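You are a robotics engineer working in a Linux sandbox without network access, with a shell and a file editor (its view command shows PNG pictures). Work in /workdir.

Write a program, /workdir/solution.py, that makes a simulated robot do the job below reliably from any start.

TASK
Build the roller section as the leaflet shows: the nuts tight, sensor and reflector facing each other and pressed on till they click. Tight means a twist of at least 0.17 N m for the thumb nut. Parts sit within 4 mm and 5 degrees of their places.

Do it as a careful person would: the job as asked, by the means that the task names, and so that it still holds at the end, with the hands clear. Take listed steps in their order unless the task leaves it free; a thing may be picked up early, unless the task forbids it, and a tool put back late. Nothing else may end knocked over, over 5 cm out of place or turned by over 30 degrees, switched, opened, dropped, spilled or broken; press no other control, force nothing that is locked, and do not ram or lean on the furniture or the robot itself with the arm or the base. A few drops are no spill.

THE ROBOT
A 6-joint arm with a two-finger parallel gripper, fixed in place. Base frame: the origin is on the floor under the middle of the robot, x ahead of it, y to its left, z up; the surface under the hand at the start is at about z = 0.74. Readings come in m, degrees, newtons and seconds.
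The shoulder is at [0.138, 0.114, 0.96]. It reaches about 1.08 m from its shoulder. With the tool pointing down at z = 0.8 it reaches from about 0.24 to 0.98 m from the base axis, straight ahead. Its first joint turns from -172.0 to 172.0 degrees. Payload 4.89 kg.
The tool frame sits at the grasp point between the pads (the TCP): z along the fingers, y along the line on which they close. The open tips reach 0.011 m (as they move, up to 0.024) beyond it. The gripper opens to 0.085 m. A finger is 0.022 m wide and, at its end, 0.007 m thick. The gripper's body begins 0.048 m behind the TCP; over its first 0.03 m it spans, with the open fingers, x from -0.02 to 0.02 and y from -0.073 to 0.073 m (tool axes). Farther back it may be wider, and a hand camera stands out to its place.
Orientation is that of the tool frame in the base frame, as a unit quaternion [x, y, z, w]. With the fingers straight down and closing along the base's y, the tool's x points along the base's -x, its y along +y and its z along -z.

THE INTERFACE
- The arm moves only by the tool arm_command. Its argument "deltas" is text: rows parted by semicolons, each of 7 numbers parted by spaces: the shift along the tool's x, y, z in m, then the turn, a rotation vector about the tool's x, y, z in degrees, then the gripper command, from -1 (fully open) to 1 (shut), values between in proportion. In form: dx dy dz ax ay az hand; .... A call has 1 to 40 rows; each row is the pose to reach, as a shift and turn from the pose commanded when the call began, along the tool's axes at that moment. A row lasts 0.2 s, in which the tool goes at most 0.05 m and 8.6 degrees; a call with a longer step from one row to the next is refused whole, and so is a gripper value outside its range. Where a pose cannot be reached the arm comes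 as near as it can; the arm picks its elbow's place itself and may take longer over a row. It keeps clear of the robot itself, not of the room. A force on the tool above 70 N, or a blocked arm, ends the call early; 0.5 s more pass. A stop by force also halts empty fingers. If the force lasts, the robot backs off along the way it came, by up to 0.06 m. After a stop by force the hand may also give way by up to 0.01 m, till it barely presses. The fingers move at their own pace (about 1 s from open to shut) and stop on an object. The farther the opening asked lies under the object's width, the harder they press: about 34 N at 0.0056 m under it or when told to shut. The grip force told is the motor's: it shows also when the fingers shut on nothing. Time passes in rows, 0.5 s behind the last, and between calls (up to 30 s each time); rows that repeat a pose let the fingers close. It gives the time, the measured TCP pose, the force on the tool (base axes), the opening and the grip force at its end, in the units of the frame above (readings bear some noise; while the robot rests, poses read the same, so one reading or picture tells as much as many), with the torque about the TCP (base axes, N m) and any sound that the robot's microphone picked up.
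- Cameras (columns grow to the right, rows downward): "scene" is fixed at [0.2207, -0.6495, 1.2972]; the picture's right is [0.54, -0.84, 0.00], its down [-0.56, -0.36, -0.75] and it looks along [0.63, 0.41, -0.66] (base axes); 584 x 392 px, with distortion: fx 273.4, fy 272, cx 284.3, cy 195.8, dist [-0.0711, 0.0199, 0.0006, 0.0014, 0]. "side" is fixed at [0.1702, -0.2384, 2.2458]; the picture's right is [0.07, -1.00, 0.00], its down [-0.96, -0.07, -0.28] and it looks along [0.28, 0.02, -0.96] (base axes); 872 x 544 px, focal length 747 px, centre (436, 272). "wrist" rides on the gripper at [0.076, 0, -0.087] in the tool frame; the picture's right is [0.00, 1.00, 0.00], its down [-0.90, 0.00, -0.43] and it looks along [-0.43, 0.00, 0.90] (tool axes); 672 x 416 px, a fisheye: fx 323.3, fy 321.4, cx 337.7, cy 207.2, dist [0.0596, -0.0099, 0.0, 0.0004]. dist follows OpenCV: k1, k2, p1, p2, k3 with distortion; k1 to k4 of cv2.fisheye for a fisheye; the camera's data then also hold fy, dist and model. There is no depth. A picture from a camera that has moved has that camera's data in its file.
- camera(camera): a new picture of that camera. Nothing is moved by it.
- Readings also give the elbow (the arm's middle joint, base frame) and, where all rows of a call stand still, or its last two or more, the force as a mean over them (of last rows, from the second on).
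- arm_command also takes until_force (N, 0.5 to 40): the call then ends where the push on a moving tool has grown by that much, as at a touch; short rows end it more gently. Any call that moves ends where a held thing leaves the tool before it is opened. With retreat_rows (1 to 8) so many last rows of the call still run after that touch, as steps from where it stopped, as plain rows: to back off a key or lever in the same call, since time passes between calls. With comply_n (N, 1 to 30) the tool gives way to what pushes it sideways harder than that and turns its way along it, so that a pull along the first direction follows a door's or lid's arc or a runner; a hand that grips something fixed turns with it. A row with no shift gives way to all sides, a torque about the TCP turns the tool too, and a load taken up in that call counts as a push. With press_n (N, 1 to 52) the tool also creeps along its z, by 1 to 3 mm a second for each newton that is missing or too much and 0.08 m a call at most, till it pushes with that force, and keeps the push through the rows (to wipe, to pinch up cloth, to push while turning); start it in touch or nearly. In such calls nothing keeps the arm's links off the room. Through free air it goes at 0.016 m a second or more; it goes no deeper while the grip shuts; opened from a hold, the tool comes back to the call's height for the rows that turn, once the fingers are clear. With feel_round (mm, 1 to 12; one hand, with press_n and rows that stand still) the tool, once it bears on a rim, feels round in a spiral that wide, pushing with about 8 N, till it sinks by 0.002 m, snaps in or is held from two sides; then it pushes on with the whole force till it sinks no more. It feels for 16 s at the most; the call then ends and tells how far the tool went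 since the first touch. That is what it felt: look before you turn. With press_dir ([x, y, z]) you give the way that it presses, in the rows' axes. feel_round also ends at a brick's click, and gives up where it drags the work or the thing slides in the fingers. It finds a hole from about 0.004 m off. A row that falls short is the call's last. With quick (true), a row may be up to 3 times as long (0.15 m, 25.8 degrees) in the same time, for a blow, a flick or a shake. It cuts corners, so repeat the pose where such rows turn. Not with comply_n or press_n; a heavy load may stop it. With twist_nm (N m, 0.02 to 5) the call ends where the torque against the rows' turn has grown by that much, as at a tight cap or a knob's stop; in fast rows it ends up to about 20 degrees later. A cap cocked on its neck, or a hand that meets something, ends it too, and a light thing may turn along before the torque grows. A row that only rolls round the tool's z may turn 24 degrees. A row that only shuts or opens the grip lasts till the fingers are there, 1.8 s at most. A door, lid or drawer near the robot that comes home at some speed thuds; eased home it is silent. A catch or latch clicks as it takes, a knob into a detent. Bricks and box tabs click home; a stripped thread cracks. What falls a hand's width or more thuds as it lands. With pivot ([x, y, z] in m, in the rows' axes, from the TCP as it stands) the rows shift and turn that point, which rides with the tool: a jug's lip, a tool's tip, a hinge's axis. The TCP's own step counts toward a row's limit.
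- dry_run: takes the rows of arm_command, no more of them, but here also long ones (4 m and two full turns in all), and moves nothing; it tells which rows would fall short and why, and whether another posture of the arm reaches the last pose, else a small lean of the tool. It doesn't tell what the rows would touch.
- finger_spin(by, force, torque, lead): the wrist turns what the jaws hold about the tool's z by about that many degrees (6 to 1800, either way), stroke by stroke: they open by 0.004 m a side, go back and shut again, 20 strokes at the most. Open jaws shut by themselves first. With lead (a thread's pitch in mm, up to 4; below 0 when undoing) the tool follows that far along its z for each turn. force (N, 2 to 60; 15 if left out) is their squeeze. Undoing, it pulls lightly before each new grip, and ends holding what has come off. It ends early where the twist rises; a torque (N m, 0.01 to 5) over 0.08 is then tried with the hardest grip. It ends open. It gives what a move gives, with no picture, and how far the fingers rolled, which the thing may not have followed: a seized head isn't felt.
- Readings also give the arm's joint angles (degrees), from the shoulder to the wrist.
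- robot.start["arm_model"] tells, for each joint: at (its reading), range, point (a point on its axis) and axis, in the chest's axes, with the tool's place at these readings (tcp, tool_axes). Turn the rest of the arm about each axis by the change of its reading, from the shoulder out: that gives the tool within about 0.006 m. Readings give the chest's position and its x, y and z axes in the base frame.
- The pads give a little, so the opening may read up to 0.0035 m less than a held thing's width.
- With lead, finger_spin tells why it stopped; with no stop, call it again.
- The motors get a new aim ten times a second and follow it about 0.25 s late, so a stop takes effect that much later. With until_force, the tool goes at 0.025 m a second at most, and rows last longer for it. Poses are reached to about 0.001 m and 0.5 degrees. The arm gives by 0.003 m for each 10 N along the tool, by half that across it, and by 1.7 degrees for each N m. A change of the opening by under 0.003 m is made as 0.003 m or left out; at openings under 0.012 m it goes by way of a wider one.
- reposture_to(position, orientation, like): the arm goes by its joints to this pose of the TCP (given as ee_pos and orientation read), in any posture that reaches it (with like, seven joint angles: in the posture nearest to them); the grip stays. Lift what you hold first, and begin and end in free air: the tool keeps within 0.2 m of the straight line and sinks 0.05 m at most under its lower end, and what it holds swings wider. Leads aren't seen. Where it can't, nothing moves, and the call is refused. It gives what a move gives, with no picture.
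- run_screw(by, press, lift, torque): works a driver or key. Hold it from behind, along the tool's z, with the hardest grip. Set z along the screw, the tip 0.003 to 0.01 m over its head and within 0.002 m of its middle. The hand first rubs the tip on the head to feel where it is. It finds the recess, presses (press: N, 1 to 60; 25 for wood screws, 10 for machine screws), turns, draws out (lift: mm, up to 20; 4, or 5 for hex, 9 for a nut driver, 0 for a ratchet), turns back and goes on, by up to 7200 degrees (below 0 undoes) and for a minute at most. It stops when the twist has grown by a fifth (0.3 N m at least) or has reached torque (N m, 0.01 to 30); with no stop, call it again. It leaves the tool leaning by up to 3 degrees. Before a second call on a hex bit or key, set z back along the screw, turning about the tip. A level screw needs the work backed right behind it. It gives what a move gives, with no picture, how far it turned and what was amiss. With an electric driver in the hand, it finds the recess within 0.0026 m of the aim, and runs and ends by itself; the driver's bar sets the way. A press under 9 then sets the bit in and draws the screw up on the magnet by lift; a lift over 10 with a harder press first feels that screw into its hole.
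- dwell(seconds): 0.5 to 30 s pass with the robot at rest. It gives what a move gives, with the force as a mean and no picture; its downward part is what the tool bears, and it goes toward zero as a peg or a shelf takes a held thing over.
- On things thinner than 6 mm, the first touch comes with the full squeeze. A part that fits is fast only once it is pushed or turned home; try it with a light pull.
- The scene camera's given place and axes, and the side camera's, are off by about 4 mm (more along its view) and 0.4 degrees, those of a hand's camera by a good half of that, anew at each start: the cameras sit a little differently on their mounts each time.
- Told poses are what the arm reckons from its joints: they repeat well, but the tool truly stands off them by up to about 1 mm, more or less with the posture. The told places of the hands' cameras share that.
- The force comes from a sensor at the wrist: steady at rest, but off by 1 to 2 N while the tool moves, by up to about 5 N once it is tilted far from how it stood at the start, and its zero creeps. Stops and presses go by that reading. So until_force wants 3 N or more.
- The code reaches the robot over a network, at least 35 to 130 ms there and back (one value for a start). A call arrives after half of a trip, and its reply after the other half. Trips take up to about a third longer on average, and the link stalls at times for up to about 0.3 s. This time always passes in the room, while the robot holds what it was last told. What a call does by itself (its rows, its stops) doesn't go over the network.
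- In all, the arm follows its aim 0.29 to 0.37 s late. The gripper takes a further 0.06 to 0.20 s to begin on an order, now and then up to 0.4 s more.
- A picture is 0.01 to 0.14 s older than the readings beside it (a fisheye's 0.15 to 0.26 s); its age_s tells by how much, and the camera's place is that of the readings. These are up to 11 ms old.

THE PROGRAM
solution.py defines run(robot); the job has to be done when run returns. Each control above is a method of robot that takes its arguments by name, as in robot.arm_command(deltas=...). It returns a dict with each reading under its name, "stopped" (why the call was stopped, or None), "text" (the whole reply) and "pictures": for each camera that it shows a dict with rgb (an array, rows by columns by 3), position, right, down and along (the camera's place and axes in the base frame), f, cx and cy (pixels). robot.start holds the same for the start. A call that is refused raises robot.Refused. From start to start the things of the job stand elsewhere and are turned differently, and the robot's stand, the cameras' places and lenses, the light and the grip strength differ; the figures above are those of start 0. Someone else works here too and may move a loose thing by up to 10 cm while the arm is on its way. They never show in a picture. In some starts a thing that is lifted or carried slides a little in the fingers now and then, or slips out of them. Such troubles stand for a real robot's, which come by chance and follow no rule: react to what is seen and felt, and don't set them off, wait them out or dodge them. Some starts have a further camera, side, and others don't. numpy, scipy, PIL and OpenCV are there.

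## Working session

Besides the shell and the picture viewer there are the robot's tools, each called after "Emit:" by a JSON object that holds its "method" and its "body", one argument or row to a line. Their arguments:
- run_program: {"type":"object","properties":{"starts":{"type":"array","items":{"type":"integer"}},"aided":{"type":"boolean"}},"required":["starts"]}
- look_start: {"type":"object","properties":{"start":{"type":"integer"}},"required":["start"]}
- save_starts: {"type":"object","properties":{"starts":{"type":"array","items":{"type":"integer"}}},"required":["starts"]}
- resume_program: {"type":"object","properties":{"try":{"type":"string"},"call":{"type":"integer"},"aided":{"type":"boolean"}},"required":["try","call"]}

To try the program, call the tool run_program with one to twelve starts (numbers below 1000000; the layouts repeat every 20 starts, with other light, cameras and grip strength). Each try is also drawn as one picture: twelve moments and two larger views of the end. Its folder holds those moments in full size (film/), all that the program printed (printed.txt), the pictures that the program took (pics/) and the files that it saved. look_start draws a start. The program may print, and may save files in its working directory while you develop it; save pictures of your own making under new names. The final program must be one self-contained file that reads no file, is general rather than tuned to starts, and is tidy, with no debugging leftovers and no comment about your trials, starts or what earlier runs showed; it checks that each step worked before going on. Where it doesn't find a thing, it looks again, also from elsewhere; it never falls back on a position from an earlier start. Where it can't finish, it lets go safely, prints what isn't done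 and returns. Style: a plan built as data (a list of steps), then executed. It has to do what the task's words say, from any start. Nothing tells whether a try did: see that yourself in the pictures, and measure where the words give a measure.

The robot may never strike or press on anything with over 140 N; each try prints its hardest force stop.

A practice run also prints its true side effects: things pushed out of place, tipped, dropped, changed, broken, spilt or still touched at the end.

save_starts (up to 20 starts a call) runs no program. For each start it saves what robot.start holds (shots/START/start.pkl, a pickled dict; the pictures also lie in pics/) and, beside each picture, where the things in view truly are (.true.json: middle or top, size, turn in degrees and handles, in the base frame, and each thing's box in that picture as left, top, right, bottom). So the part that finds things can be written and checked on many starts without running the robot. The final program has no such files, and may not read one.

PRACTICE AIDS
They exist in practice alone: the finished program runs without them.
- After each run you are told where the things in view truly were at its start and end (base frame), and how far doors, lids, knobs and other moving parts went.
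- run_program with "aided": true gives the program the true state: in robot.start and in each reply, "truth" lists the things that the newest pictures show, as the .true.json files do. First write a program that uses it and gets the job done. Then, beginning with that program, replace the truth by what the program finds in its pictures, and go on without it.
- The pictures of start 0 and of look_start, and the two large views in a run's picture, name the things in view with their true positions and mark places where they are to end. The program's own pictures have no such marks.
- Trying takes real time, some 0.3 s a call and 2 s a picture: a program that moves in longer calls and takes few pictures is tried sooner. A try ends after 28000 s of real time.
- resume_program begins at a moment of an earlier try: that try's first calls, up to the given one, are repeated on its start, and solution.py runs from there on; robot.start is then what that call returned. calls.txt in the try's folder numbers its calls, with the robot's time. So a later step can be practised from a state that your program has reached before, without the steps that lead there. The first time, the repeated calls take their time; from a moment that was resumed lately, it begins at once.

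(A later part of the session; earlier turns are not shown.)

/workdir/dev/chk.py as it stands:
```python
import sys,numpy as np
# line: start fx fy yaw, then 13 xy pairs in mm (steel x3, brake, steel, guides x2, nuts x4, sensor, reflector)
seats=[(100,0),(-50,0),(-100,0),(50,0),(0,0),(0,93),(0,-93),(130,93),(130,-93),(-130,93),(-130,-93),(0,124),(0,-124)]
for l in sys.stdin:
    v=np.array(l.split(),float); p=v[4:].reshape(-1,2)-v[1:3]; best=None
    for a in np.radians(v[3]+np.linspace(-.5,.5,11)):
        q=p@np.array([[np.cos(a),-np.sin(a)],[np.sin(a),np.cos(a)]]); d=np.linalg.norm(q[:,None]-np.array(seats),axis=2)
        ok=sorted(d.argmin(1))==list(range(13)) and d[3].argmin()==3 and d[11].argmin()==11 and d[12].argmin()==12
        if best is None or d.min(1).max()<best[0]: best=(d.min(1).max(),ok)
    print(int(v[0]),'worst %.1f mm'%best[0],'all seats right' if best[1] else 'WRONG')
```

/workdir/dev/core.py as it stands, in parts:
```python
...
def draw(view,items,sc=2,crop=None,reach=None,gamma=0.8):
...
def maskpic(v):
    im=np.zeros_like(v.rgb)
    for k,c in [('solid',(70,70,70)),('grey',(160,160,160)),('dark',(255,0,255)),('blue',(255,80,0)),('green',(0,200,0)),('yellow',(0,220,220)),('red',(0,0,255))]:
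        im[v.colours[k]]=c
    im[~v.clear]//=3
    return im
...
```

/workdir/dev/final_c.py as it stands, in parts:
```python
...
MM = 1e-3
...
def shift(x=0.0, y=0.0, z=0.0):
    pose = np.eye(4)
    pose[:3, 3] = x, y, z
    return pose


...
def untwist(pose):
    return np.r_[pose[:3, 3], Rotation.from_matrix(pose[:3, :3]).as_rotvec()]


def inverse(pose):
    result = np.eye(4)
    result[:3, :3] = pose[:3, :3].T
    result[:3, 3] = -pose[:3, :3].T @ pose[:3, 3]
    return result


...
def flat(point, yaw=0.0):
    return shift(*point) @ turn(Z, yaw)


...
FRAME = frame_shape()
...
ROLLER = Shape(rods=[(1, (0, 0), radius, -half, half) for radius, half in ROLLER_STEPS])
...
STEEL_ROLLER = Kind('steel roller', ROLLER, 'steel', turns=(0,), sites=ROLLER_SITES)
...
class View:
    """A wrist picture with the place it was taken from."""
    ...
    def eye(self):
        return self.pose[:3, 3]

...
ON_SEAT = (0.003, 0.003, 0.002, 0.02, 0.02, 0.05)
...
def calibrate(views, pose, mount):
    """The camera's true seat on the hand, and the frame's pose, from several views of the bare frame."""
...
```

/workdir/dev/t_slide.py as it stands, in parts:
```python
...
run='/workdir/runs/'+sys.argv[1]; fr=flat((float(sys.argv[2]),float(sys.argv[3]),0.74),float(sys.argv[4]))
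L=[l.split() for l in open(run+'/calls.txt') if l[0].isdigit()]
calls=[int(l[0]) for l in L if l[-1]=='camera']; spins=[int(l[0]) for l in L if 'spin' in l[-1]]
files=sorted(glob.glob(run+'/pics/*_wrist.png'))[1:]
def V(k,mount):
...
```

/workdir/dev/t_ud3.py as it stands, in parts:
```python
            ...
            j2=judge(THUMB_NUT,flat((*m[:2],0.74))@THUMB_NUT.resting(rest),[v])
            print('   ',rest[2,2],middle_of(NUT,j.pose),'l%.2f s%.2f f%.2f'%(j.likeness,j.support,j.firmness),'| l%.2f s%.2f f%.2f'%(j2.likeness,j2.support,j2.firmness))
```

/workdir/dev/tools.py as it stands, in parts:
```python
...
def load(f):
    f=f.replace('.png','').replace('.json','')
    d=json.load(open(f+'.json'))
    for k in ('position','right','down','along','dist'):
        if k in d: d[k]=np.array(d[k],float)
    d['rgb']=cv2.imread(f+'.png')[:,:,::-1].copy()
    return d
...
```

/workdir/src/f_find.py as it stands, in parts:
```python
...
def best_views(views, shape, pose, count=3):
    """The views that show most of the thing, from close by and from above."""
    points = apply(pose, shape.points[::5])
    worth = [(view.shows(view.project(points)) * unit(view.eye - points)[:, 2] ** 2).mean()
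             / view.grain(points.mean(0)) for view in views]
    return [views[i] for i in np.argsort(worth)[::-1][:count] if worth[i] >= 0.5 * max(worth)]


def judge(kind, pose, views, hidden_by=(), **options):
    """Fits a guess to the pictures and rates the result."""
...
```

```bash
cd /workdir; sed -n 168,192p runs/040_start88/calls.txt | tr '\n' ';'; echo; cat src/g_arm.py | sed -n 55,146p; cd dev; cat > t_sl2.py <<'E'
from core import *
import glob, json
run='/workdir/runs/040_start88'
L=[l.split() for l in open(run+'/calls.txt') if l[0].isdigit()]
calls=[int(l[0]) for l in L if l[-1]=='camera']
files=sorted(glob.glob(run+'/pics/*_wrist.png'))[1:]
ims=[]
for c in (170,181):
    im=cv2.imread(files[calls.index(c)]); ims.append(cv2.resize((255*(im/255.)**0.7).astype(np.uint8)[60:340,180:500],None,fx=2,fy=2,interpolation=cv2.INTER_CUBIC))
cv2.imwrite('/workdir/v/sl.png',np.hstack(ims))
E
python3 t_sl2.py
```

```text
168 365.4 s arm_command;169 368.4 s arm_command;170 368.5 s camera;171 371.1 s arm_command;172 372.9 s arm_command;173 375.3 s arm_command;174 376.5 s arm_command;175 394.2 s arm_command;176 395.8 s arm_command;177 398.2 s arm_command;178 399.5 s arm_command;179 400.9 s arm_command;180 403.1 s arm_command;181 403.2 s camera;182 405.1 s arm_command;183 405.3 s camera;184 406.4 s arm_command;185 407.8 s arm_command;186 409.1 s arm_command;187 413.5 s arm_command;188 413.7 s camera;189 478.0 s finger_spin;190 541.3 s finger_spin;191 578.3 s finger_spin;192 580.0 s arm_command;
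    def line(self, start, goal, step=0.04, swing=7.5):
        """Poses along a straight way that turns the wrist round the side on which it has room."""
        ends = []
        for pose in (start, goal):
            axis = np.cross(-Z, pose[:3, 2])
            lean = unit(axis) * math.atan2(np.linalg.norm(axis), -pose[2, 2])
            yaw = heading(-(twist(np.r_[0, 0, 0, -lean]) @ pose)[:3, 0])
            solution = self.solve(pose)
            near = solution[0][0] - solution[0][5] if solution else ends[0][6] if ends else yaw
            ends.append(np.r_[pose[:3, 3], lean, near + wrap(yaw - near)])
        change = ends[1] - ends[0]
        angle = math.hypot(math.degrees(np.linalg.norm(change[3:6])), change[6])
        count = max(1, math.ceil(max(np.linalg.norm(change[:3]) / step, angle / swing) - 1e-6))
        values = ends[0] + np.arange(1, count + 1)[:, None] / count * change
        return [twist(v[:6]) @ hand_pose((0, 0, 0), v[6]) for v in values]


class Setback(Exception):
    """Something went wrong that another attempt may mend."""


class Arm:
    """Moves the tool to poses in the base frame and keeps the latest readings."""

    def __init__(self, robot):
        self.robot = robot
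        self.kinematics = Kinematics(robot.start)
        self.jaws = -1.0
        self.holding = 0.0
        self.sounds = ''
        self.take(robot.start)

    def take(self, reply):
        self.reply = reply
        self.pose = shift(*reply['ee_pos'])
        self.pose[:3, :3] = Rotation.from_quat(reply['orientation']).as_matrix()
        self.opening = reply['opening']
        self.force = np.array(reply.get('mean force', reply['contact_force']))
        self.sounds += str(reply.get('heard', ''))
        if self.opening < self.holding - 0.0035 or 'left the tool' in str(reply.get('stopped')):
            self.holding = 0.0
            raise Setback('the part slipped out of the fingers')
        return reply

    def send(self, poses, **options):
        """Runs one row for each pose; tells whether the arm went all the way without a stop."""
        origin = self.pose
        for first in range(0, len(poses), 40):
            batch = poses[first:first + 40]
            steps = [untwist(inverse(origin) @ pose) for pose in batch]
            rows = '; '.join(' '.join('%.5f' % v for v in (*s[:3], *np.degrees(s[3:]), self.jaws)) for s in steps)
            if self.take(self.robot.arm_command(deltas=rows, **options))['stopped']:
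                return False
            origin = batch[-1]
        return gap(self.pose, origin)[0] < 0.01

    def path(self, waypoints, **pace):
        poses = [self.pose]
        for waypoint in waypoints:
            poses += self.kinematics.line(poses[-1], waypoint, **pace)
        return poses[1:]

    def move(self, *waypoints, step=0.04, swing=7.5, **options):
        poses = self.path(waypoints, step=step, swing=swing)
        return self.send(poses + poses[-1:] * 2, **options)

    def feel(self, way, force):
        """Goes slowly by that shift; tells whether it got there without a touch."""
        count = math.ceil(np.linalg.norm(way) / 0.002)
        return self.send([shift(*way * k / count) @ self.pose for k in range(1, count + 1)], until_force=force)

    def settle(self, goal, within, degrees, point=np.zeros(3)):
        """Brings a point of the tool to its place at the goal pose, closer than the arm's own steps do.

        Those steps vary a little in size, so that each small swing out and back ends somewhere else.
        """
        for _ in range(24):
            askew = np.degrees(untwist(goal @ inverse(self.pose))[3:])
            miss = apply(goal, point) - apply(self.pose, point)
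            if abs(askew[2]) > degrees or np.linalg.norm(askew[:2]) > 0.55:
                target, swing = goal, goal @ turn(Z, 1.0)
            elif np.linalg.norm(miss[:2]) > within or abs(miss[2]) > 1.2 * MM:
                target = shift(*miss) @ self.pose
                swing = shift(1.5 * MM, 1.5 * MM) @ target
            else:
                return
            self.send([swing, target, target])

    def set_opening(self, opening):
        self.holding = 0.0
        self.jaws = float(np.clip(1 - 2 * opening / FULL_OPENING, -1, 1))
        self.send([self.pose])
```

View /workdir/v/sl.png

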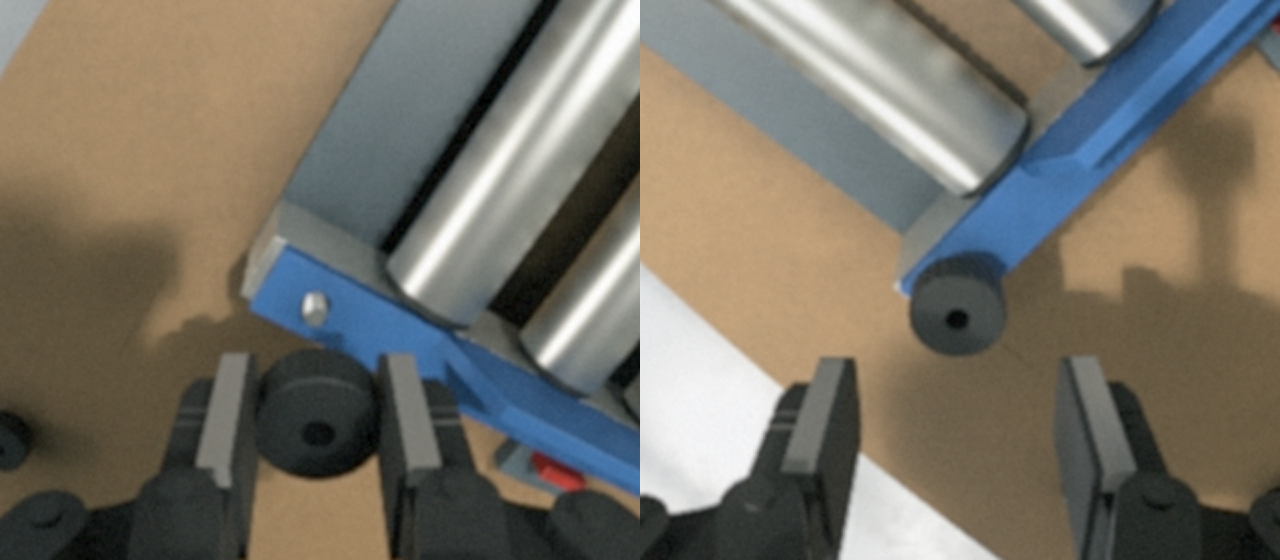

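Emit:
{"method": "run_program", "body": {
  "starts": [96,97,98,99,100,101,102,103,104,105,106,107]
}}

```text
start 96: the program ran to its end; ended at 1543 s after 438 calls; force stops 0; side effects: none; picture: runs/041_start96/film.png
truly, at the start (base frame, m): roller frame middle [0.639, -0.056, 0.77], turned 0.0 degrees; steel roller middle [0.58, 0.364, 0.764], turned -90.0 degrees; steel roller middle [0.58, 0.214, 0.764], turned -90.0 degrees; steel roller middle [0.58, 0.166, 0.764], turned -90.0 degrees; brake roller middle [0.58, 0.314, 0.764], turned -90.0 degrees; steel roller middle [0.58, 0.264, 0.764], turned -90.0 degrees; side guide middle [0.545, -0.245, 0.755], turned -174.0 degrees; side guide middle [0.595, -0.307, 0.755], turned -1.0 degrees; thumb nut middle [0.641, -0.553, 0.748], turned 73.0 degrees; thumb nut middle [0.414, -0.358, 0.748], turned 83.0 degrees; thumb nut middle [0.576, -0.362, 0.748], turned -70.0 degrees; thumb nut middle [0.618, -0.456, 0.748], turned 7.0 degrees; beam sensor middle [0.471, -0.385, 0.754], turned -177.0 degrees; reflector middle [0.479, -0.521, 0.751], turned -33.0 degrees; leaflet middle [0.948, -0.137, 0.873], turned -80.0 degrees
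truly, at the end (base frame, m): roller frame middle [0.639, -0.055, 0.77], turned 0.0 degrees; steel roller middle [0.739, -0.056, 0.779], turned 180.0 degrees; steel roller middle [0.589, -0.055, 0.779], turned 180.0 degrees; steel roller middle [0.538, -0.055, 0.779], turned 180.0 degrees; brake roller middle [0.689, -0.056, 0.779], turned 180.0 degrees; steel roller middle [0.639, -0.055, 0.779], turned 180.0 degrees; side guide middle [0.639, 0.038, 0.802], turned 0.0 degrees; side guide middle [0.638, -0.149, 0.802], turned 180.0 degrees; thumb nut middle [0.769, 0.038, 0.801], turned 108.0 degrees; thumb nut middle [0.509, 0.039, 0.801], turned 119.0 degrees; thumb nut middle [0.508, -0.147, 0.801], turned -95.0 degrees; thumb nut middle [0.768, -0.148, 0.801], turned 10.0 degrees; beam sensor middle [0.639, 0.069, 0.797], turned 0.0 degrees; reflector middle [0.638, -0.179, 0.798], turned 0.0 degrees; leaflet middle [0.948, -0.137, 0.873], turned -80.0 degrees
sensor: the sensor is no longer where it was
The roller section is built.

start 97: the program ran to its end; ended at 1640 s after 506 calls; force stops 0; side effects: none; picture: runs/041_start97/film.png
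truly, at the start (base frame, m): roller frame middle [0.772, -0.044, 0.77], turned -180.0 degrees; steel roller middle [0.73, 0.364, 0.764], turned -90.0 degrees; steel roller middle [0.73, 0.214, 0.764], turned -90.0 degrees; steel roller middle [0.73, 0.166, 0.764], turned -90.0 degrees; brake roller middle [0.73, 0.314, 0.764], turned -90.0 degrees; steel roller middle [0.73, 0.264, 0.764], turned -90.0 degrees; side guide middle [0.76, -0.254, 0.755], turned 0.0 degrees; side guide middle [0.703, -0.299, 0.755], turned 3.0 degrees; thumb nut middle [0.968, -0.439, 0.748], turned -71.0 degrees; thumb nut middle [0.569, -0.038, 0.748], turned 158.0 degrees; thumb nut middle [0.64, -0.484, 0.748], turned 117.0 degrees; thumb nut middle [0.928, -0.382, 0.748], turned -141.0 degrees; beam sensor middle [0.753, -0.399, 0.754], turned 167.0 degrees; reflector middle [0.716, -0.537, 0.751], turned -31.0 degrees
truly, at the end (base frame, m): roller frame middle [0.771, -0.044, 0.77], turned -180.0 degrees; steel roller middle [0.671, -0.044, 0.779], turned -180.0 degrees; steel roller middle [0.821, -0.045, 0.779], turned 180.0 degrees; steel roller middle [0.872, -0.044, 0.779], turned -180.0 degrees; brake roller middle [0.721, -0.044, 0.779], turned -180.0 degrees; steel roller middle [0.772, -0.044, 0.779], turned 180.0 degrees; side guide middle [0.772, -0.137, 0.802], turned -180.0 degrees; side guide middle [0.772, 0.049, 0.802], turned 0.0 degrees; thumb nut middle [0.901, -0.137, 0.801], turned -59.0 degrees; thumb nut middle [0.901, 0.049, 0.801], turned 138.0 degrees; thumb nut middle [0.641, -0.137, 0.801], turned 132.0 degrees; thumb nut middle [0.641, 0.049, 0.801], turned -138.0 degrees; beam sensor middle [0.771, -0.168, 0.797], turned -180.0 degrees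; reflector middle [0.771, 0.08, 0.798], turned -180.0 degrees; leaflet middle [1.109, -0.131, 0.873], turned -104.0 degrees
reflector: the part slipped out of the fingers
The roller section is built.

start 98: the program ran to its end; ended at 1598 s after 428 calls; force stops 0; side effects: none; picture: runs/041_start98/film.png
truly, at the start (base frame, m): roller frame middle [0.675, -0.006, 0.77], turned 174.0 degrees; steel roller middle [0.63, 0.414, 0.764], turned -90.0 degrees; steel roller middle [0.63, 0.264, 0.764], turned -90.0 degrees; steel roller middle [0.63, 0.216, 0.764], turned -90.0 degrees; brake roller middle [0.63, 0.364, 0.764], turned -90.0 degrees; steel roller middle [0.63, 0.314, 0.764], turned -90.0 degrees; side guide middle [0.917, -0.426, 0.755], turned -100.0 degrees; side guide middle [0.602, -0.301, 0.755], turned 1.0 degrees; thumb nut middle [0.609, -0.35, 0.748], turned 8.0 degrees; thumb nut middle [0.583, -0.524, 0.748], turned 19.0 degrees; thumb nut middle [0.557, -0.207, 0.748], turned -12.0 degrees; thumb nut middle [0.645, -0.463, 0.748], turned 156.0 degrees; beam sensor middle [0.681, -0.218, 0.754], turned -113.0 degrees; reflector middle [0.775, -0.383, 0.751], turned -80.0 degrees
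truly, at the end (base frame, m): roller frame middle [0.674, -0.007, 0.77], turned 174.0 degrees; steel roller middle [0.575, 0.004, 0.779], turned 174.0 degrees; steel roller middle [0.724, -0.013, 0.779], turned 174.0 degrees; steel roller middle [0.774, -0.019, 0.779], turned 174.0 degrees; brake roller middle [0.624, -0.002, 0.779], turned 173.0 degrees; steel roller middle [0.674, -0.008, 0.779], turned 174.0 degrees; side guide middle [0.684, 0.085, 0.802], turned -6.0 degrees; side guide middle [0.664, -0.1, 0.802], turned 173.0 degrees; thumb nut middle [0.555, 0.099, 0.801], turned 41.0 degrees; thumb nut middle [0.535, -0.086, 0.801], turned 22.0 degrees; thumb nut middle [0.814, 0.071, 0.801], turned -13.0 degrees; thumb nut middle [0.793, -0.114, 0.801], turned 117.0 degrees; beam sensor middle [0.661, -0.131, 0.797], turned 174.0 degrees; reflector middle [0.688, 0.116, 0.798], turned 174.0 degrees; leaflet middle [1.004, 0.111, 0.873], turned -92.0 degrees
side guide 2: a finger met something beside the side guide
The roller section is built.

start 99: the program ran to its end; ended at 1793 s after 566 calls; force stops 0; side effects: none; picture: runs/041_start99/film.png
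truly, at the start (base frame, m): roller frame middle [0.74, -0.056, 0.77], turned -168.0 degrees; steel roller middle [0.68, 0.364, 0.764], turned -90.0 degrees; steel roller middle [0.68, 0.214, 0.764], turned -90.0 degrees; steel roller middle [0.68, 0.166, 0.764], turned -90.0 degrees; brake roller middle [0.68, 0.314, 0.764], turned -90.0 degrees; steel roller middle [0.68, 0.264, 0.764], turned -90.0 degrees; side guide middle [0.678, -0.26, 0.755], turned -3.0 degrees; side guide middle [0.757, -0.304, 0.755], turned 0.0 degrees; thumb nut middle [0.591, -0.381, 0.748], turned -72.0 degrees; thumb nut middle [0.53, -0.37, 0.748], turned 129.0 degrees; thumb nut middle [0.663, -0.405, 0.748], turned 44.0 degrees; thumb nut middle [0.899, -0.412, 0.748], turned 2.0 degrees; beam sensor middle [0.701, -0.499, 0.754], turned -90.0 degrees; reflector middle [0.896, -0.492, 0.751], turned 56.0 degrees
truly, at the end (base frame, m): roller frame middle [0.739, -0.056, 0.77], turned -169.0 degrees; steel roller middle [0.641, -0.076, 0.779], turned -169.0 degrees; steel roller middle [0.788, -0.046, 0.779], turned -169.0 degrees; steel roller middle [0.837, -0.037, 0.779], turned -169.0 degrees; brake roller middle [0.689, -0.066, 0.779], turned -169.0 degrees; steel roller middle [0.739, -0.056, 0.779], turned -169.0 degrees; side guide middle [0.758, -0.147, 0.802], turned -169.0 degrees; side guide middle [0.722, 0.036, 0.802], turned 11.0 degrees; thumb nut middle [0.629, -0.172, 0.801], turned -113.0 degrees; thumb nut middle [0.593, 0.011, 0.801], turned 147.0 degrees; thumb nut middle [0.884, -0.122, 0.801], turned 22.0 degrees; thumb nut middle [0.848, 0.061, 0.801], turned -22.0 degrees; beam sensor middle [0.763, -0.177, 0.797], turned -169.0 degrees; reflector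 middle [0.715, 0.066, 0.798], turned -169.0 degrees; leaflet middle [1.053, -0.171, 0.873], turned -93.0 degrees
thumb nut 4: the part slipped out of the fingers
reflector: the part slipped out of the fingers
The roller section is built.

start 100: the program ran to its end; ended at 1456 s after 406 calls; force stops 0; side effects: none; picture: runs/041_start100/film.png
truly, at the start (base frame, m): roller frame middle [0.565, -0.156, 0.77], turned -92.0 degrees; steel roller middle [0.58, 0.264, 0.764], turned -90.0 degrees; steel roller middle [0.58, 0.114, 0.764], turned -90.0 degrees; steel roller middle [0.58, 0.066, 0.764], turned -90.0 degrees; brake roller middle [0.58, 0.214, 0.764], turned -90.0 degrees; steel roller middle [0.58, 0.164, 0.764], turned -90.0 degrees; side guide middle [0.577, -0.389, 0.755], turned 174.0 degrees; side guide middle [0.707, -0.493, 0.755], turned 171.0 degrees; thumb nut middle [0.567, -0.562, 0.748], turned -151.0 degrees; thumb nut middle [0.502, -0.625, 0.748], turned 27.0 degrees; thumb nut middle [0.776, -0.244, 0.748], turned -84.0 degrees; thumb nut middle [0.675, -0.616, 0.748], turned 6.0 degrees; beam sensor middle [0.833, -0.613, 0.754], turned 148.0 degrees; reflector middle [0.467, -0.505, 0.751], turned -134.0 degrees
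truly, at the end (base frame, m): roller frame middle [0.564, -0.156, 0.77], turned -91.0 degrees; steel roller middle [0.562, -0.256, 0.779], turned -91.0 degrees; steel roller middle [0.565, -0.106, 0.779], turned -91.0 degrees; steel roller middle [0.567, -0.055, 0.779], turned -91.0 degrees; brake roller middle [0.563, -0.206, 0.779], turned -91.0 degrees; steel roller middle [0.565, -0.155, 0.779], turned -91.0 degrees; side guide middle [0.658, -0.158, 0.802], turned -91.0 degrees; side guide middle [0.471, -0.154, 0.802], turned 88.0 degrees; thumb nut middle [0.468, -0.283, 0.801], turned -174.0 degrees; thumb nut middle [0.654, -0.288, 0.801], turned 24.0 degrees; thumb nut middle [0.474, -0.023, 0.801], turned -109.0 degrees; thumb nut middle [0.66, -0.028, 0.801], turned 7.0 degrees; beam sensor middle [0.688, -0.159, 0.797], turned -91.0 degrees; reflector middle [0.44, -0.152, 0.798], turned -92.0 degrees
The roller section is built.

start 101: the program ran to its end; ended at 1492 s after 445 calls; force stops 0; side effects: none; picture: runs/041_start101/film.png
truly, at the start (base frame, m): roller frame middle [0.708, -0.023, 0.77], turned -90.0 degrees; steel roller middle [0.68, 0.414, 0.764], turned -90.0 degrees; steel roller middle [0.68, 0.264, 0.764], turned -90.0 degrees; steel roller middle [0.68, 0.216, 0.764], turned -90.0 degrees; brake roller middle [0.68, 0.364, 0.764], turned -90.0 degrees; steel roller middle [0.68, 0.314, 0.764], turned -90.0 degrees; side guide middle [0.68, -0.212, 0.755], turned 4.0 degrees; side guide middle [0.681, -0.263, 0.755], turned -1.0 degrees; thumb nut middle [0.904, -0.325, 0.748], turned 2.0 degrees; thumb nut middle [0.672, -0.316, 0.748], turned -10.0 degrees; thumb nut middle [0.568,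 -0.392, 0.748], turned 138.0 degrees; thumb nut middle [0.79, -0.338, 0.748], turned 2.0 degrees; beam sensor middle [0.855, -0.458, 0.754], turned -15.0 degrees; reflector middle [0.632, -0.495, 0.751], turned 145.0 degrees
truly, at the end (base frame, m): roller frame middle [0.708, -0.023, 0.77], turned -90.0 degrees; steel roller middle [0.708, -0.123, 0.779], turned -90.0 degrees; steel roller middle [0.709, 0.027, 0.779], turned -90.0 degrees; steel roller middle [0.709, 0.077, 0.779], turned -90.0 degrees; brake roller middle [0.708, -0.073, 0.779], turned -90.0 degrees; steel roller middle [0.708, -0.023, 0.779], turned -90.0 degrees; side guide middle [0.8, -0.023, 0.802], turned -90.0 degrees; side guide middle [0.614, -0.022, 0.802], turned 90.0 degrees; thumb nut middle [0.801, 0.107, 0.801], turned 24.0 degrees; thumb nut middle [0.615, 0.108, 0.801], turned -5.0 degrees; thumb nut middle [0.614, -0.152, 0.801], turned 143.0 degrees; thumb nut middle [0.8, -0.153, 0.801], turned -24.0 degrees; beam sensor middle [0.832, -0.023, 0.797], turned -90.0 degrees; reflector middle [0.584, -0.022, 0.798], turned -90.0 degrees
reflector: the part slipped out of the fingers
The roller section is built.

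start 102: the program ran to its end; ended at 1594 s after 497 calls; force stops 0; side effects: none; picture: runs/041_start102/film.png
truly, at the start (base frame, m): roller frame middle [0.712, -0.041, 0.77], turned -180.0 degrees; steel roller middle [0.68, 0.364, 0.764], turned -90.0 degrees; steel roller middle [0.68, 0.214, 0.764], turned -90.0 degrees; steel roller middle [0.68, 0.166, 0.764], turned -90.0 degrees; brake roller middle [0.68, 0.314, 0.764], turned -90.0 degrees; steel roller middle [0.68, 0.264, 0.764], turned -90.0 degrees; side guide middle [0.734, -0.215, 0.755], turned -2.0 degrees; side guide middle [0.771, -0.288, 0.755], turned 2.0 degrees; thumb nut middle [0.705, -0.522, 0.748], turned 41.0 degrees; thumb nut middle [0.609, -0.33, 0.748], turned 1.0 degrees; thumb nut middle [0.704, -0.402, 0.748], turned 129.0 degrees; thumb nut middle [0.856, -0.564, 0.748], turned -67.0 degrees; beam sensor middle [0.833, -0.437, 0.754], turned 103.0 degrees; reflector middle [0.623, -0.489, 0.751], turned 87.0 degrees
truly, at the end (base frame, m): roller frame middle [0.71, -0.042, 0.77], turned -180.0 degrees; steel roller middle [0.61, -0.042, 0.779], turned 180.0 degrees; steel roller middle [0.76, -0.042, 0.779], turned -180.0 degrees; steel roller middle [0.81, -0.042, 0.779], turned -180.0 degrees; brake roller middle [0.66, -0.042, 0.779], turned 180.0 degrees; steel roller middle [0.71, -0.042, 0.779], turned -180.0 degrees; side guide middle [0.71, -0.135, 0.802], turned -180.0 degrees; side guide middle [0.709, 0.051, 0.802], turned 0.0 degrees; thumb nut middle [0.84, -0.134, 0.801], turned 56.0 degrees; thumb nut middle [0.839, 0.052, 0.801], turned 13.0 degrees; thumb nut middle [0.579, 0.051, 0.801], turned 89.0 degrees;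 thumb nut middle [0.58, -0.135, 0.801], turned -132.0 degrees; beam sensor middle [0.71, -0.166, 0.797], turned -180.0 degrees; reflector middle [0.709, 0.082, 0.798], turned -180.0 degrees; leaflet middle [1.048, 0.022, 0.873], turned -83.0 degrees
The roller section is built.

start 103: the program ran to its end; ended at 1630 s after 478 calls; force stops 0; side effects: none; picture: runs/041_start103/film.png
truly, at the start (base frame, m): roller frame middle [0.697, -0.138, 0.77], turned -80.0 degrees; steel roller middle [0.68, 0.264, 0.764], turned -90.0 degrees; steel roller middle [0.68, 0.114, 0.764], turned -90.0 degrees; steel roller middle [0.68, 0.066, 0.764], turned -90.0 degrees; brake roller middle [0.68, 0.214, 0.764], turned -90.0 degrees; steel roller middle [0.68, 0.164, 0.764], turned -90.0 degrees; side guide middle [0.651, -0.357, 0.755], turned 3.0 degrees; side guide middle [0.694, -0.405, 0.755], turned 1.0 degrees; thumb nut middle [0.875, -0.37, 0.748], turned -79.0 degrees; thumb nut middle [0.66, -0.568, 0.748], turned -157.0 degrees; thumb nut middle [0.717, -0.501, 0.748], turned -47.0 degrees; thumb nut middle [0.604, -0.535, 0.748], turned 154.0 degrees; beam sensor middle [0.925, -0.496, 0.754], turned -57.0 degrees; reflector middle [0.814, -0.613, 0.751], turned -50.0 degrees
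truly, at the end (base frame, m): roller frame middle [0.696, -0.137, 0.77], turned -80.0 degrees; steel roller middle [0.714, -0.236, 0.779], turned -80.0 degrees; steel roller middle [0.688, -0.088, 0.779], turned -80.0 degrees; steel roller middle [0.68, -0.039, 0.779], turned -80.0 degrees; brake roller middle [0.705, -0.187, 0.779], turned -80.0 degrees; steel roller middle [0.697, -0.138, 0.779], turned -80.0 degrees; side guide middle [0.788, -0.122, 0.802], turned -80.0 degrees; side guide middle [0.605, -0.152, 0.802], turned 100.0 degrees; thumb nut middle [0.583, -0.025, 0.801], turned -93.0 degrees; thumb nut middle [0.81, -0.25, 0.801], turned -138.0 degrees; thumb nut middle [0.626, -0.281, 0.801], turned -58.0 degrees; thumb nut middle [0.766, 0.006, 0.801], turned 170.0 degrees; beam sensor middle [0.819, -0.117, 0.797], turned -80.0 degrees; reflector middle [0.574, -0.158, 0.798], turned -80.0 degrees
side guide 1: the side guide has been moved
reflector: the part slipped out of the fingers
The roller section is built.

start 104: the program ran to its end; ended at 1633 s after 481 calls; force stops 0; side effects: none; picture: runs/041_start104/film.png
truly, at the start (base frame, m): roller frame middle [0.518, -0.136, 0.77], turned -8.0 degrees; steel roller middle [0.53, 0.264, 0.764], turned -90.0 degrees; steel roller middle [0.53, 0.114, 0.764], turned -90.0 degrees; steel roller middle [0.53, 0.066, 0.764], turned -90.0 degrees; brake roller middle [0.53, 0.214, 0.764], turned -90.0 degrees; steel roller middle [0.53, 0.164, 0.764], turned -90.0 degrees; side guide middle [0.541, -0.345, 0.755], turned 8.0 degrees; side guide middle [0.527, -0.401, 0.755], turned 0.0 degrees; thumb nut middle [0.471, -0.448, 0.748], turned 77.0 degrees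; thumb nut middle [0.814, -0.538, 0.748], turned 1.0 degrees; thumb nut middle [0.618, -0.653, 0.748], turned 149.0 degrees; thumb nut middle [0.427, -0.646, 0.748], turned 126.0 degrees; beam sensor middle [0.565, -0.494, 0.754], turned 103.0 degrees; reflector middle [0.708, -0.473, 0.751], turned 110.0 degrees
truly, at the end (base frame, m): roller frame middle [0.517, -0.135, 0.77], turned -8.0 degrees; steel roller middle [0.616, -0.15, 0.779], turned 172.0 degrees; steel roller middle [0.467, -0.13, 0.779], turned 172.0 degrees; steel roller middle [0.418, -0.122, 0.779], turned 172.0 degrees; brake roller middle [0.567, -0.143, 0.779], turned 172.0 degrees; steel roller middle [0.517, -0.136, 0.779], turned 172.0 degrees; side guide middle [0.53, -0.044, 0.802], turned -8.0 degrees; side guide middle [0.505, -0.228, 0.802], turned 172.0 degrees; thumb nut middle [0.375, -0.21, 0.801], turned 44.0 degrees; thumb nut middle [0.633, -0.246, 0.801], turned 8.0 degrees; thumb nut middle [0.659, -0.061, 0.801], turned 137.0 degrees; thumb nut middle [0.401, -0.025, 0.801], turned 151.0 degrees; beam sensor middle [0.534, -0.013, 0.797], turned -8.0 degrees; reflector middle [0.5, -0.258, 0.798], turned -8.0 degrees
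steel roller 1: the part slipped out of the fingers
sensor: the part slipped out of the fingers
The roller section is built.

start 105: the program ran to its end; ended at 1461 s after 417 calls; force stops 0; side effects: none; picture: runs/041_start105/film.png
truly, at the start (base frame, m): roller frame middle [0.706, -0.089, 0.77], turned -177.0 degrees; steel roller middle [0.63, 0.314, 0.764], turned -90.0 degrees; steel roller middle [0.63, 0.164, 0.764], turned -90.0 degrees; steel roller middle [0.63, 0.116, 0.764], turned -90.0 degrees; brake roller middle [0.63, 0.264, 0.764], turned -90.0 degrees; steel roller middle [0.63, 0.214, 0.764], turned -90.0 degrees; side guide middle [0.632, -0.304, 0.755], turned -2.0 degrees; side guide middle [0.704, -0.36, 0.755], turned 1.0 degrees; thumb nut middle [0.615, -0.46, 0.748], turned -2.0 degrees; thumb nut middle [0.527, -0.486, 0.748], turned -144.0 degrees; thumb nut middle [0.873, -0.595, 0.748], turned 177.0 degrees; thumb nut middle [0.726, -0.46, 0.748], turned 28.0 degrees; beam sensor middle [0.499, -0.245, 0.754], turned -54.0 degrees; reflector middle [0.607, -0.565, 0.751], turned -73.0 degrees
truly, at the end (base frame, m): roller frame middle [0.706, -0.088, 0.77], turned -177.0 degrees; steel roller middle [0.605, -0.093, 0.779], turned -177.0 degrees; steel roller middle [0.756, -0.087, 0.779], turned -177.0 degrees; steel roller middle [0.806, -0.084, 0.779], turned -177.0 degrees; brake roller middle [0.656, -0.091, 0.779], turned -177.0 degrees; steel roller middle [0.706, -0.089, 0.779], turned -177.0 degrees; side guide middle [0.71, -0.182, 0.802], turned -177.0 degrees; side guide middle [0.7, 0.005, 0.802], turned 3.0 degrees; thumb nut middle [0.571, -0.002, 0.801], turned 6.0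 degrees; thumb nut middle [0.58, -0.188, 0.801], turned -137.0 degrees; thumb nut middle [0.84, -0.175, 0.801], turned -176.0 degrees; thumb nut middle [0.831, 0.011, 0.801], turned 37.0 degrees; beam sensor middle [0.712, -0.212, 0.797], turned -177.0 degrees; reflector middle [0.699, 0.035, 0.798], turned -177.0 degrees; leaflet middle [1.014, -0.05, 0.873], turned -96.0 degrees
The roller section is built.

start 106: the program ran to its end; ended at 1428 s after 401 calls; force stops 0; side effects: none; picture: runs/041_start106/film.png
truly, at the start (base frame, m): roller frame middle [0.576, -0.189, 0.77], turned 169.0 degrees; steel roller middle [0.58, 0.214, 0.764], turned -90.0 degrees; steel roller middle [0.58, 0.064, 0.764], turned -90.0 degrees; steel roller middle [0.58, 0.016, 0.764], turned -90.0 degrees; brake roller middle [0.58, 0.164, 0.764], turned -90.0 degrees; steel roller middle [0.58, 0.114, 0.764], turned -90.0 degrees; side guide middle [0.57, -0.413, 0.755], turned -1.0 degrees; side guide middle [0.562, -0.497, 0.755], turned 5.0 degrees; thumb nut middle [0.545, -0.647, 0.748], turned -40.0 degrees; thumb nut middle [0.567, -0.699, 0.748], turned -142.0 degrees; thumb nut middle [0.825, -0.568, 0.748], turned 49.0 degrees; thumb nut middle [0.759, -0.554, 0.748], turned 129.0 degrees; beam sensor middle [0.593, -0.565, 0.754], turned -85.0 degrees; reflector middle [0.462, -0.611, 0.751], turned 118.0 degrees
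truly, at the end (base frame, m): roller frame middle [0.576, -0.188, 0.77], turned 168.0 degrees; steel roller middle [0.477, -0.169, 0.779], turned 168.0 degrees; steel roller middle [0.625, -0.199, 0.779], turned 168.0 degrees; steel roller middle [0.674, -0.209, 0.779], turned 168.0 degrees; brake roller middle [0.526, -0.178, 0.779], turned 169.0 degrees; steel roller middle [0.575, -0.188, 0.779], turned 168.0 degrees; side guide middle [0.557, -0.279, 0.802], turned 168.0 degrees; side guide middle [0.594, -0.097, 0.802], turned -11.0 degrees; thumb nut middle [0.467, -0.071, 0.801], turned -15.0 degrees; thumb nut middle [0.43, -0.253, 0.801], turned -140.0 degrees; thumb nut middle [0.684, -0.305, 0.801], turned 41.0 degrees; thumb nut middle [0.722, -0.123, 0.801], turned 121.0 degrees; beam sensor middle [0.551, -0.309, 0.797], turned 168.0 degrees; reflector middle [0.6, -0.066, 0.798], turned 169.0 degrees; leaflet middle [0.903, -0.208, 0.873], turned -85.0 degrees
The roller section is built.

start 107: the program ran to its end; ended at 1423 s after 408 calls; force stops 0; side effects: none; picture: runs/041_start107/film.png
truly, at the start (base frame, m): roller frame middle [0.587, -0.008, 0.77], turned -95.0 degrees; steel roller middle [0.58, 0.414, 0.764], turned -90.0 degrees; steel roller middle [0.58, 0.264, 0.764], turned -90.0 degrees; steel roller middle [0.58, 0.216, 0.764], turned -90.0 degrees; brake roller middle [0.58, 0.364, 0.764], turned -90.0 degrees; steel roller middle [0.58, 0.314, 0.764], turned -90.0 degrees; side guide middle [0.545, -0.203, 0.755], turned 0.0 degrees; side guide middle [0.587, -0.277, 0.755], turned -14.0 degrees; thumb nut middle [0.779, -0.367, 0.748], turned -109.0 degrees; thumb nut middle [0.596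, -0.449, 0.748], turned 59.0 degrees; thumb nut middle [0.429, -0.483, 0.748], turned -139.0 degrees; thumb nut middle [0.665, -0.402, 0.748], turned 17.0 degrees; beam sensor middle [0.586, -0.535, 0.754], turned 39.0 degrees; reflector middle [0.422, -0.318, 0.751], turned 20.0 degrees
truly, at the end (base frame, m): roller frame middle [0.585, -0.008, 0.77], turned -95.0 degrees; steel roller middle [0.578, -0.108, 0.779], turned -95.0 degrees; steel roller middle [0.59, 0.042, 0.779], turned -95.0 degrees; steel roller middle [0.594, 0.092, 0.779], turned -95.0 degrees; brake roller middle [0.581, -0.059, 0.779], turned -95.0 degrees; steel roller middle [0.586, -0.009, 0.779], turned -95.0 degrees; side guide middle [0.678, -0.016, 0.802], turned -95.0 degrees; side guide middle [0.492, -0.001, 0.802], turned 85.0 degrees; thumb nut middle [0.688, 0.114, 0.801], turned -108.0 degrees; thumb nut middle [0.482, -0.13, 0.801], turned 69.0 degrees; thumb nut middle [0.667, -0.145, 0.801], turned -145.0 degrees; thumb nut middle [0.503, 0.129, 0.801], turned 48.0 degrees; beam sensor middle [0.709, -0.018, 0.797], turned -95.0 degrees; reflector middle [0.461, 0.002, 0.798], turned -95.0 degrees
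steel roller 3: the steel roller does not sit in its place
The roller section is built.
```

```bash
cd /workdir; python3 dev/chk.py <<'E'
96 639 -55 0 739 -56 589 -55 538 -55 689 -56 639 -55 639 38 638 -149 769 38 509 39 508 -147 768 -148 639 69 638 -179
97 771 -44 -180 671 -44 821 -45 872 -44 721 -44 772 -44 772 -137 772 49 901 -137 901 49 641 -137 641 49 771 -168 771 80
98 674 -7 174 575 4 724 -13 774 -19 624 -2 674 -8 684 85 664 -100 555 99 535 -86 814 71 793 -114 661 -131 688 116
99 739 -56 -169 641 -76 788 -46 837 -37 689 -66 739 -56 758 -147 722 36 629 -172 593 11 884 -122 848 61 763 -177 715 66
100 564 -156 -91 562 -256 565 -106 567 -55 563 -206 565 -155 658 -158 471 -154 468 -283 654 -288 474 -23 660 -28 688 -159 440 -152
101 708 -23 -90 708 -123 709 27 709 77 708 -73 708 -23 800 -23 614 -22 801 107 615 108 614 -152 800 -153 832 -23 584 -22
102 710 -42 -180 610 -42 760 -42 810 -42 660 -42 710 -42 710 -135 709 51 840 -134 839 52 579 51 580 -135 710 -166 709 82
103 696 -137 -80 714 -236 688 -88 680 -39 705 -187 697 -138 788 -122 605 -152 583 -25 810 -250 626 -281 766 6 819 -117 574 -158
104 517 -135 -8 616 -150 467 -130 418 -122 567 -143 517 -136 530 -44 505 -228 375 -210 633 -246 659 -61 401 -25 534 -13 500 -258
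105 706 -88 -177 605 -93 756 -87 806 -84 656 -91 706 -89 710 -182 700 5 571 -2 580 -188 840 -175 831 11 712 -212 699 35
106 576 -188 168 477 -169 625 -199 674 -209 526 -178 575 -188 557 -279 594 -97 467 -71 430 -253 684 -305 722 -123 551 -309 600 -66
107 585 -8 -95 578 -108 590 42 594 92 581 -59 586 -9 678 -16 492 -1 688 114 482 -130 667 -145 503 129 709 -18 461 2
E
cd dev; cat > t_m.py <<'E'
import glob,sys,cv2,numpy as np
run='/workdir/runs/'+sys.argv[1]; a,b=map(int,sys.argv[2:4])
L=[l.split() for l in open(run+'/calls.txt') if l[0].isdigit()]
calls=[int(l[0]) for l in L if l[-1]=='camera']
files=sorted(glob.glob(run+'/pics/*_wrist.png'))[1:]
ims=[]
for c,f in zip(calls,files):
    if a<=c<=b:
        im=cv2.resize((255*(cv2.imread(f)/255.)**0.8).astype(np.uint8),None,fx=0.55,fy=0.55,interpolation=cv2.INTER_AREA); cv2.putText(im,str(c),(5,20),0,0.7,(0,255,0),2); ims.append(im)
while len(ims)%4: ims.append(ims[0]*0)
cv2.imwrite('/workdir/v/m.png',np.vstack([np.hstack(ims[i:i+4]) for i in range(0,len(ims),4)]))
E
python3 t_m.py 041_start107 72 112; cd ..; cmp solution.py dev/final_c.py && echo final
```

```text
96 worst 1.1 mm all seats right
97 worst 1.0 mm all seats right
98 worst 1.2 mm all seats right
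99 worst 1.2 mm all seats right
100 worst 1.4 mm all seats right
101 worst 1.1 mm all seats right
102 worst 0.9 mm all seats right
103 worst 1.4 mm all seats right
104 worst 1.8 mm all seats right
105 worst 1.5 mm all seats right
106 worst 1.4 mm all seats right
107 worst 1.4 mm all seats right
final
```

View /workdir/v/m.png

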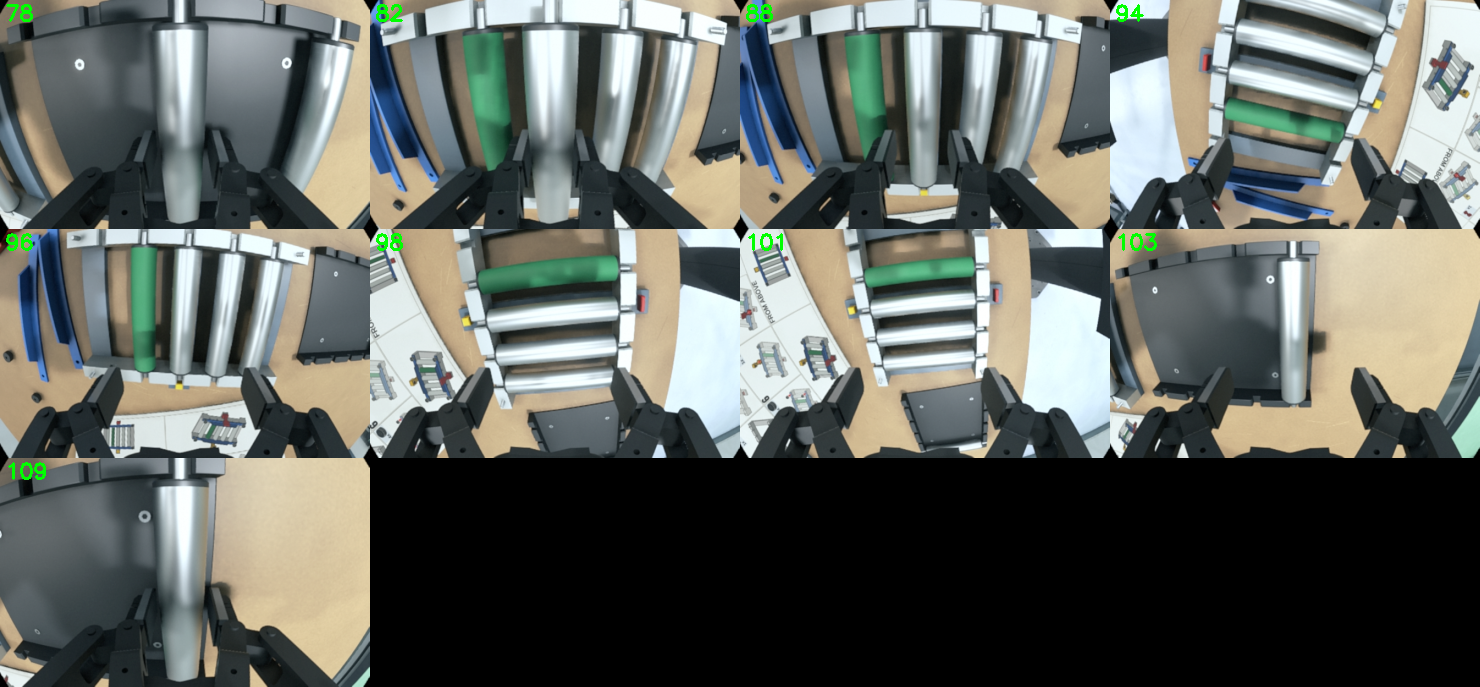

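```bash
cd /workdir/dev; export OMP_NUM_THREADS=1; cat > t_sit.py <<'E'
from core import *
import glob, json
run='/workdir/runs/041_start107'; fr=flat((0.587,-0.008,0.74),-95)
L=[l.split() for l in open(run+'/calls.txt') if l[0].isdigit()]
calls=[int(l[0]) for l in L if l[-1]=='camera']
files=sorted(glob.glob(run+'/pics/*_wrist.png'))[1:]
print(calls[:32])
def V(k,mount,op=0.085,col=None):
    d=json.load(open(files[k][:-4]+'.json')); d['rgb']=cv2.imread(files[k])[:,:,::-1]; return View(d,op,mount,col)
col=V(0,np.eye(4)).bench_colour
vs=[V(k,np.eye(4),col=col) for k in range(10)]
mount,fr=calibrate(vs[-4:]+best_views(vs[:-4],FRAME,fr,3),fr,np.eye(4))
def show(x,cs,kind=STEEL_ROLLER,done=()):
    views=[V(calls.index(c),mount,0.085 if c in (94,96,98,101) else 0.038,col) for c in cs]
    place=fr@shift(x*MM,0,.039); others=[(FRAME,fr)]+[(ROLLER,fr@shift(d*MM,0,.039)) for d in done]
    s=judge(kind,place,views,others,spread=ON_SEAT)
    print(x,cs,untwist(inverse(place)@s.pose)*1e3,'l%.2f s%.2f f%.2f'%(s.likeness,s.support,s.firmness))
    return draw(views[0],[(ROLLER,s.pose)],1)
ims=[show(0,cs,done=(50,-100,-50)) for cs in ((88,),(94,96,98,88),(101,),(94,),(96,),(98,))]
k=calls.index(88)
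show(-50,(calls[k-4],),done=(50,-100)); show(-100,(calls[k-8],),done=(50,)); show(100,(calls[calls.index(109)+2],),done=(50,0,-50,-100))
cv2.imwrite('/workdir/v/m.png',np.hstack([ims[0],maskpic(V(k,mount,0.038,col))]))
E
timeout 280 python3 t_sit.py; cd ..; cat runs/02[0-3]_*/trace.txt | grep 'seated steel' | awk '{print $(NF-2),$(NF-1),$NF}' | python3 -c "
import sys,numpy as np
a=np.loadtxt(sys.stdin); print(len(a)); print(np.percentile(a,[0,2,5,25,50],axis=0))"
```

```text
[3, 5, 7, 9, 11, 13, 15, 17, 19, 21, 23, 28, 32, 37, 39, 43, 47, 52, 54, 58, 62, 67, 69, 78, 82, 88, 94, 96, 98, 101, 103, 109]
0 (88,) [  0.3335  -0.3351   4.2639 -34.487    0.0254  -1.4715] l0.99 s0.66 f0.47
0 (94, 96, 98, 88) [  0.3406   0.038    3.6343 -37.3229   0.0225  -1.2034] l0.99 s0.48 f0.41
0 (101,) [0.9213 0.587  2.4245 1.2619 0.001  1.6374] l0.99 s0.76 f0.63
0 (94,) [0.284  0.3475 0.468  0.9272 0.001  2.1849] l0.99 s0.50 f0.49
0 (96,) [  0.2858  -0.2069   4.0616 -34.0594   0.0345  -2.025 ] l1.00 s0.49 f0.40
0 (98,) [ 1.0709  0.6024  1.8792 -2.8855 -0.0019  1.2933] l0.99 s0.75 f0.59
-50 (67,) [ 0.0387  0.8654  1.3006 -8.7965  0.0067 -1.5262] l0.99 s0.80 f0.63
-100 (52,) [ 0.0269  0.6801  0.3685  1.4105 -0.0017 -2.3595] l0.92 s0.80 f0.68
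100 (120,) [ 0.1387  0.83    0.9717 -5.133   0.0128 -4.9694] l0.99 s0.73 f0.65
99
[[0.0867  0.129   0.0762 ]
 [0.23588 0.1598  0.13096]
 [0.342   0.4243  0.4211 ]
 [0.9415  0.7305  0.6425 ]
 [0.989   0.784   0.705  ]]
```

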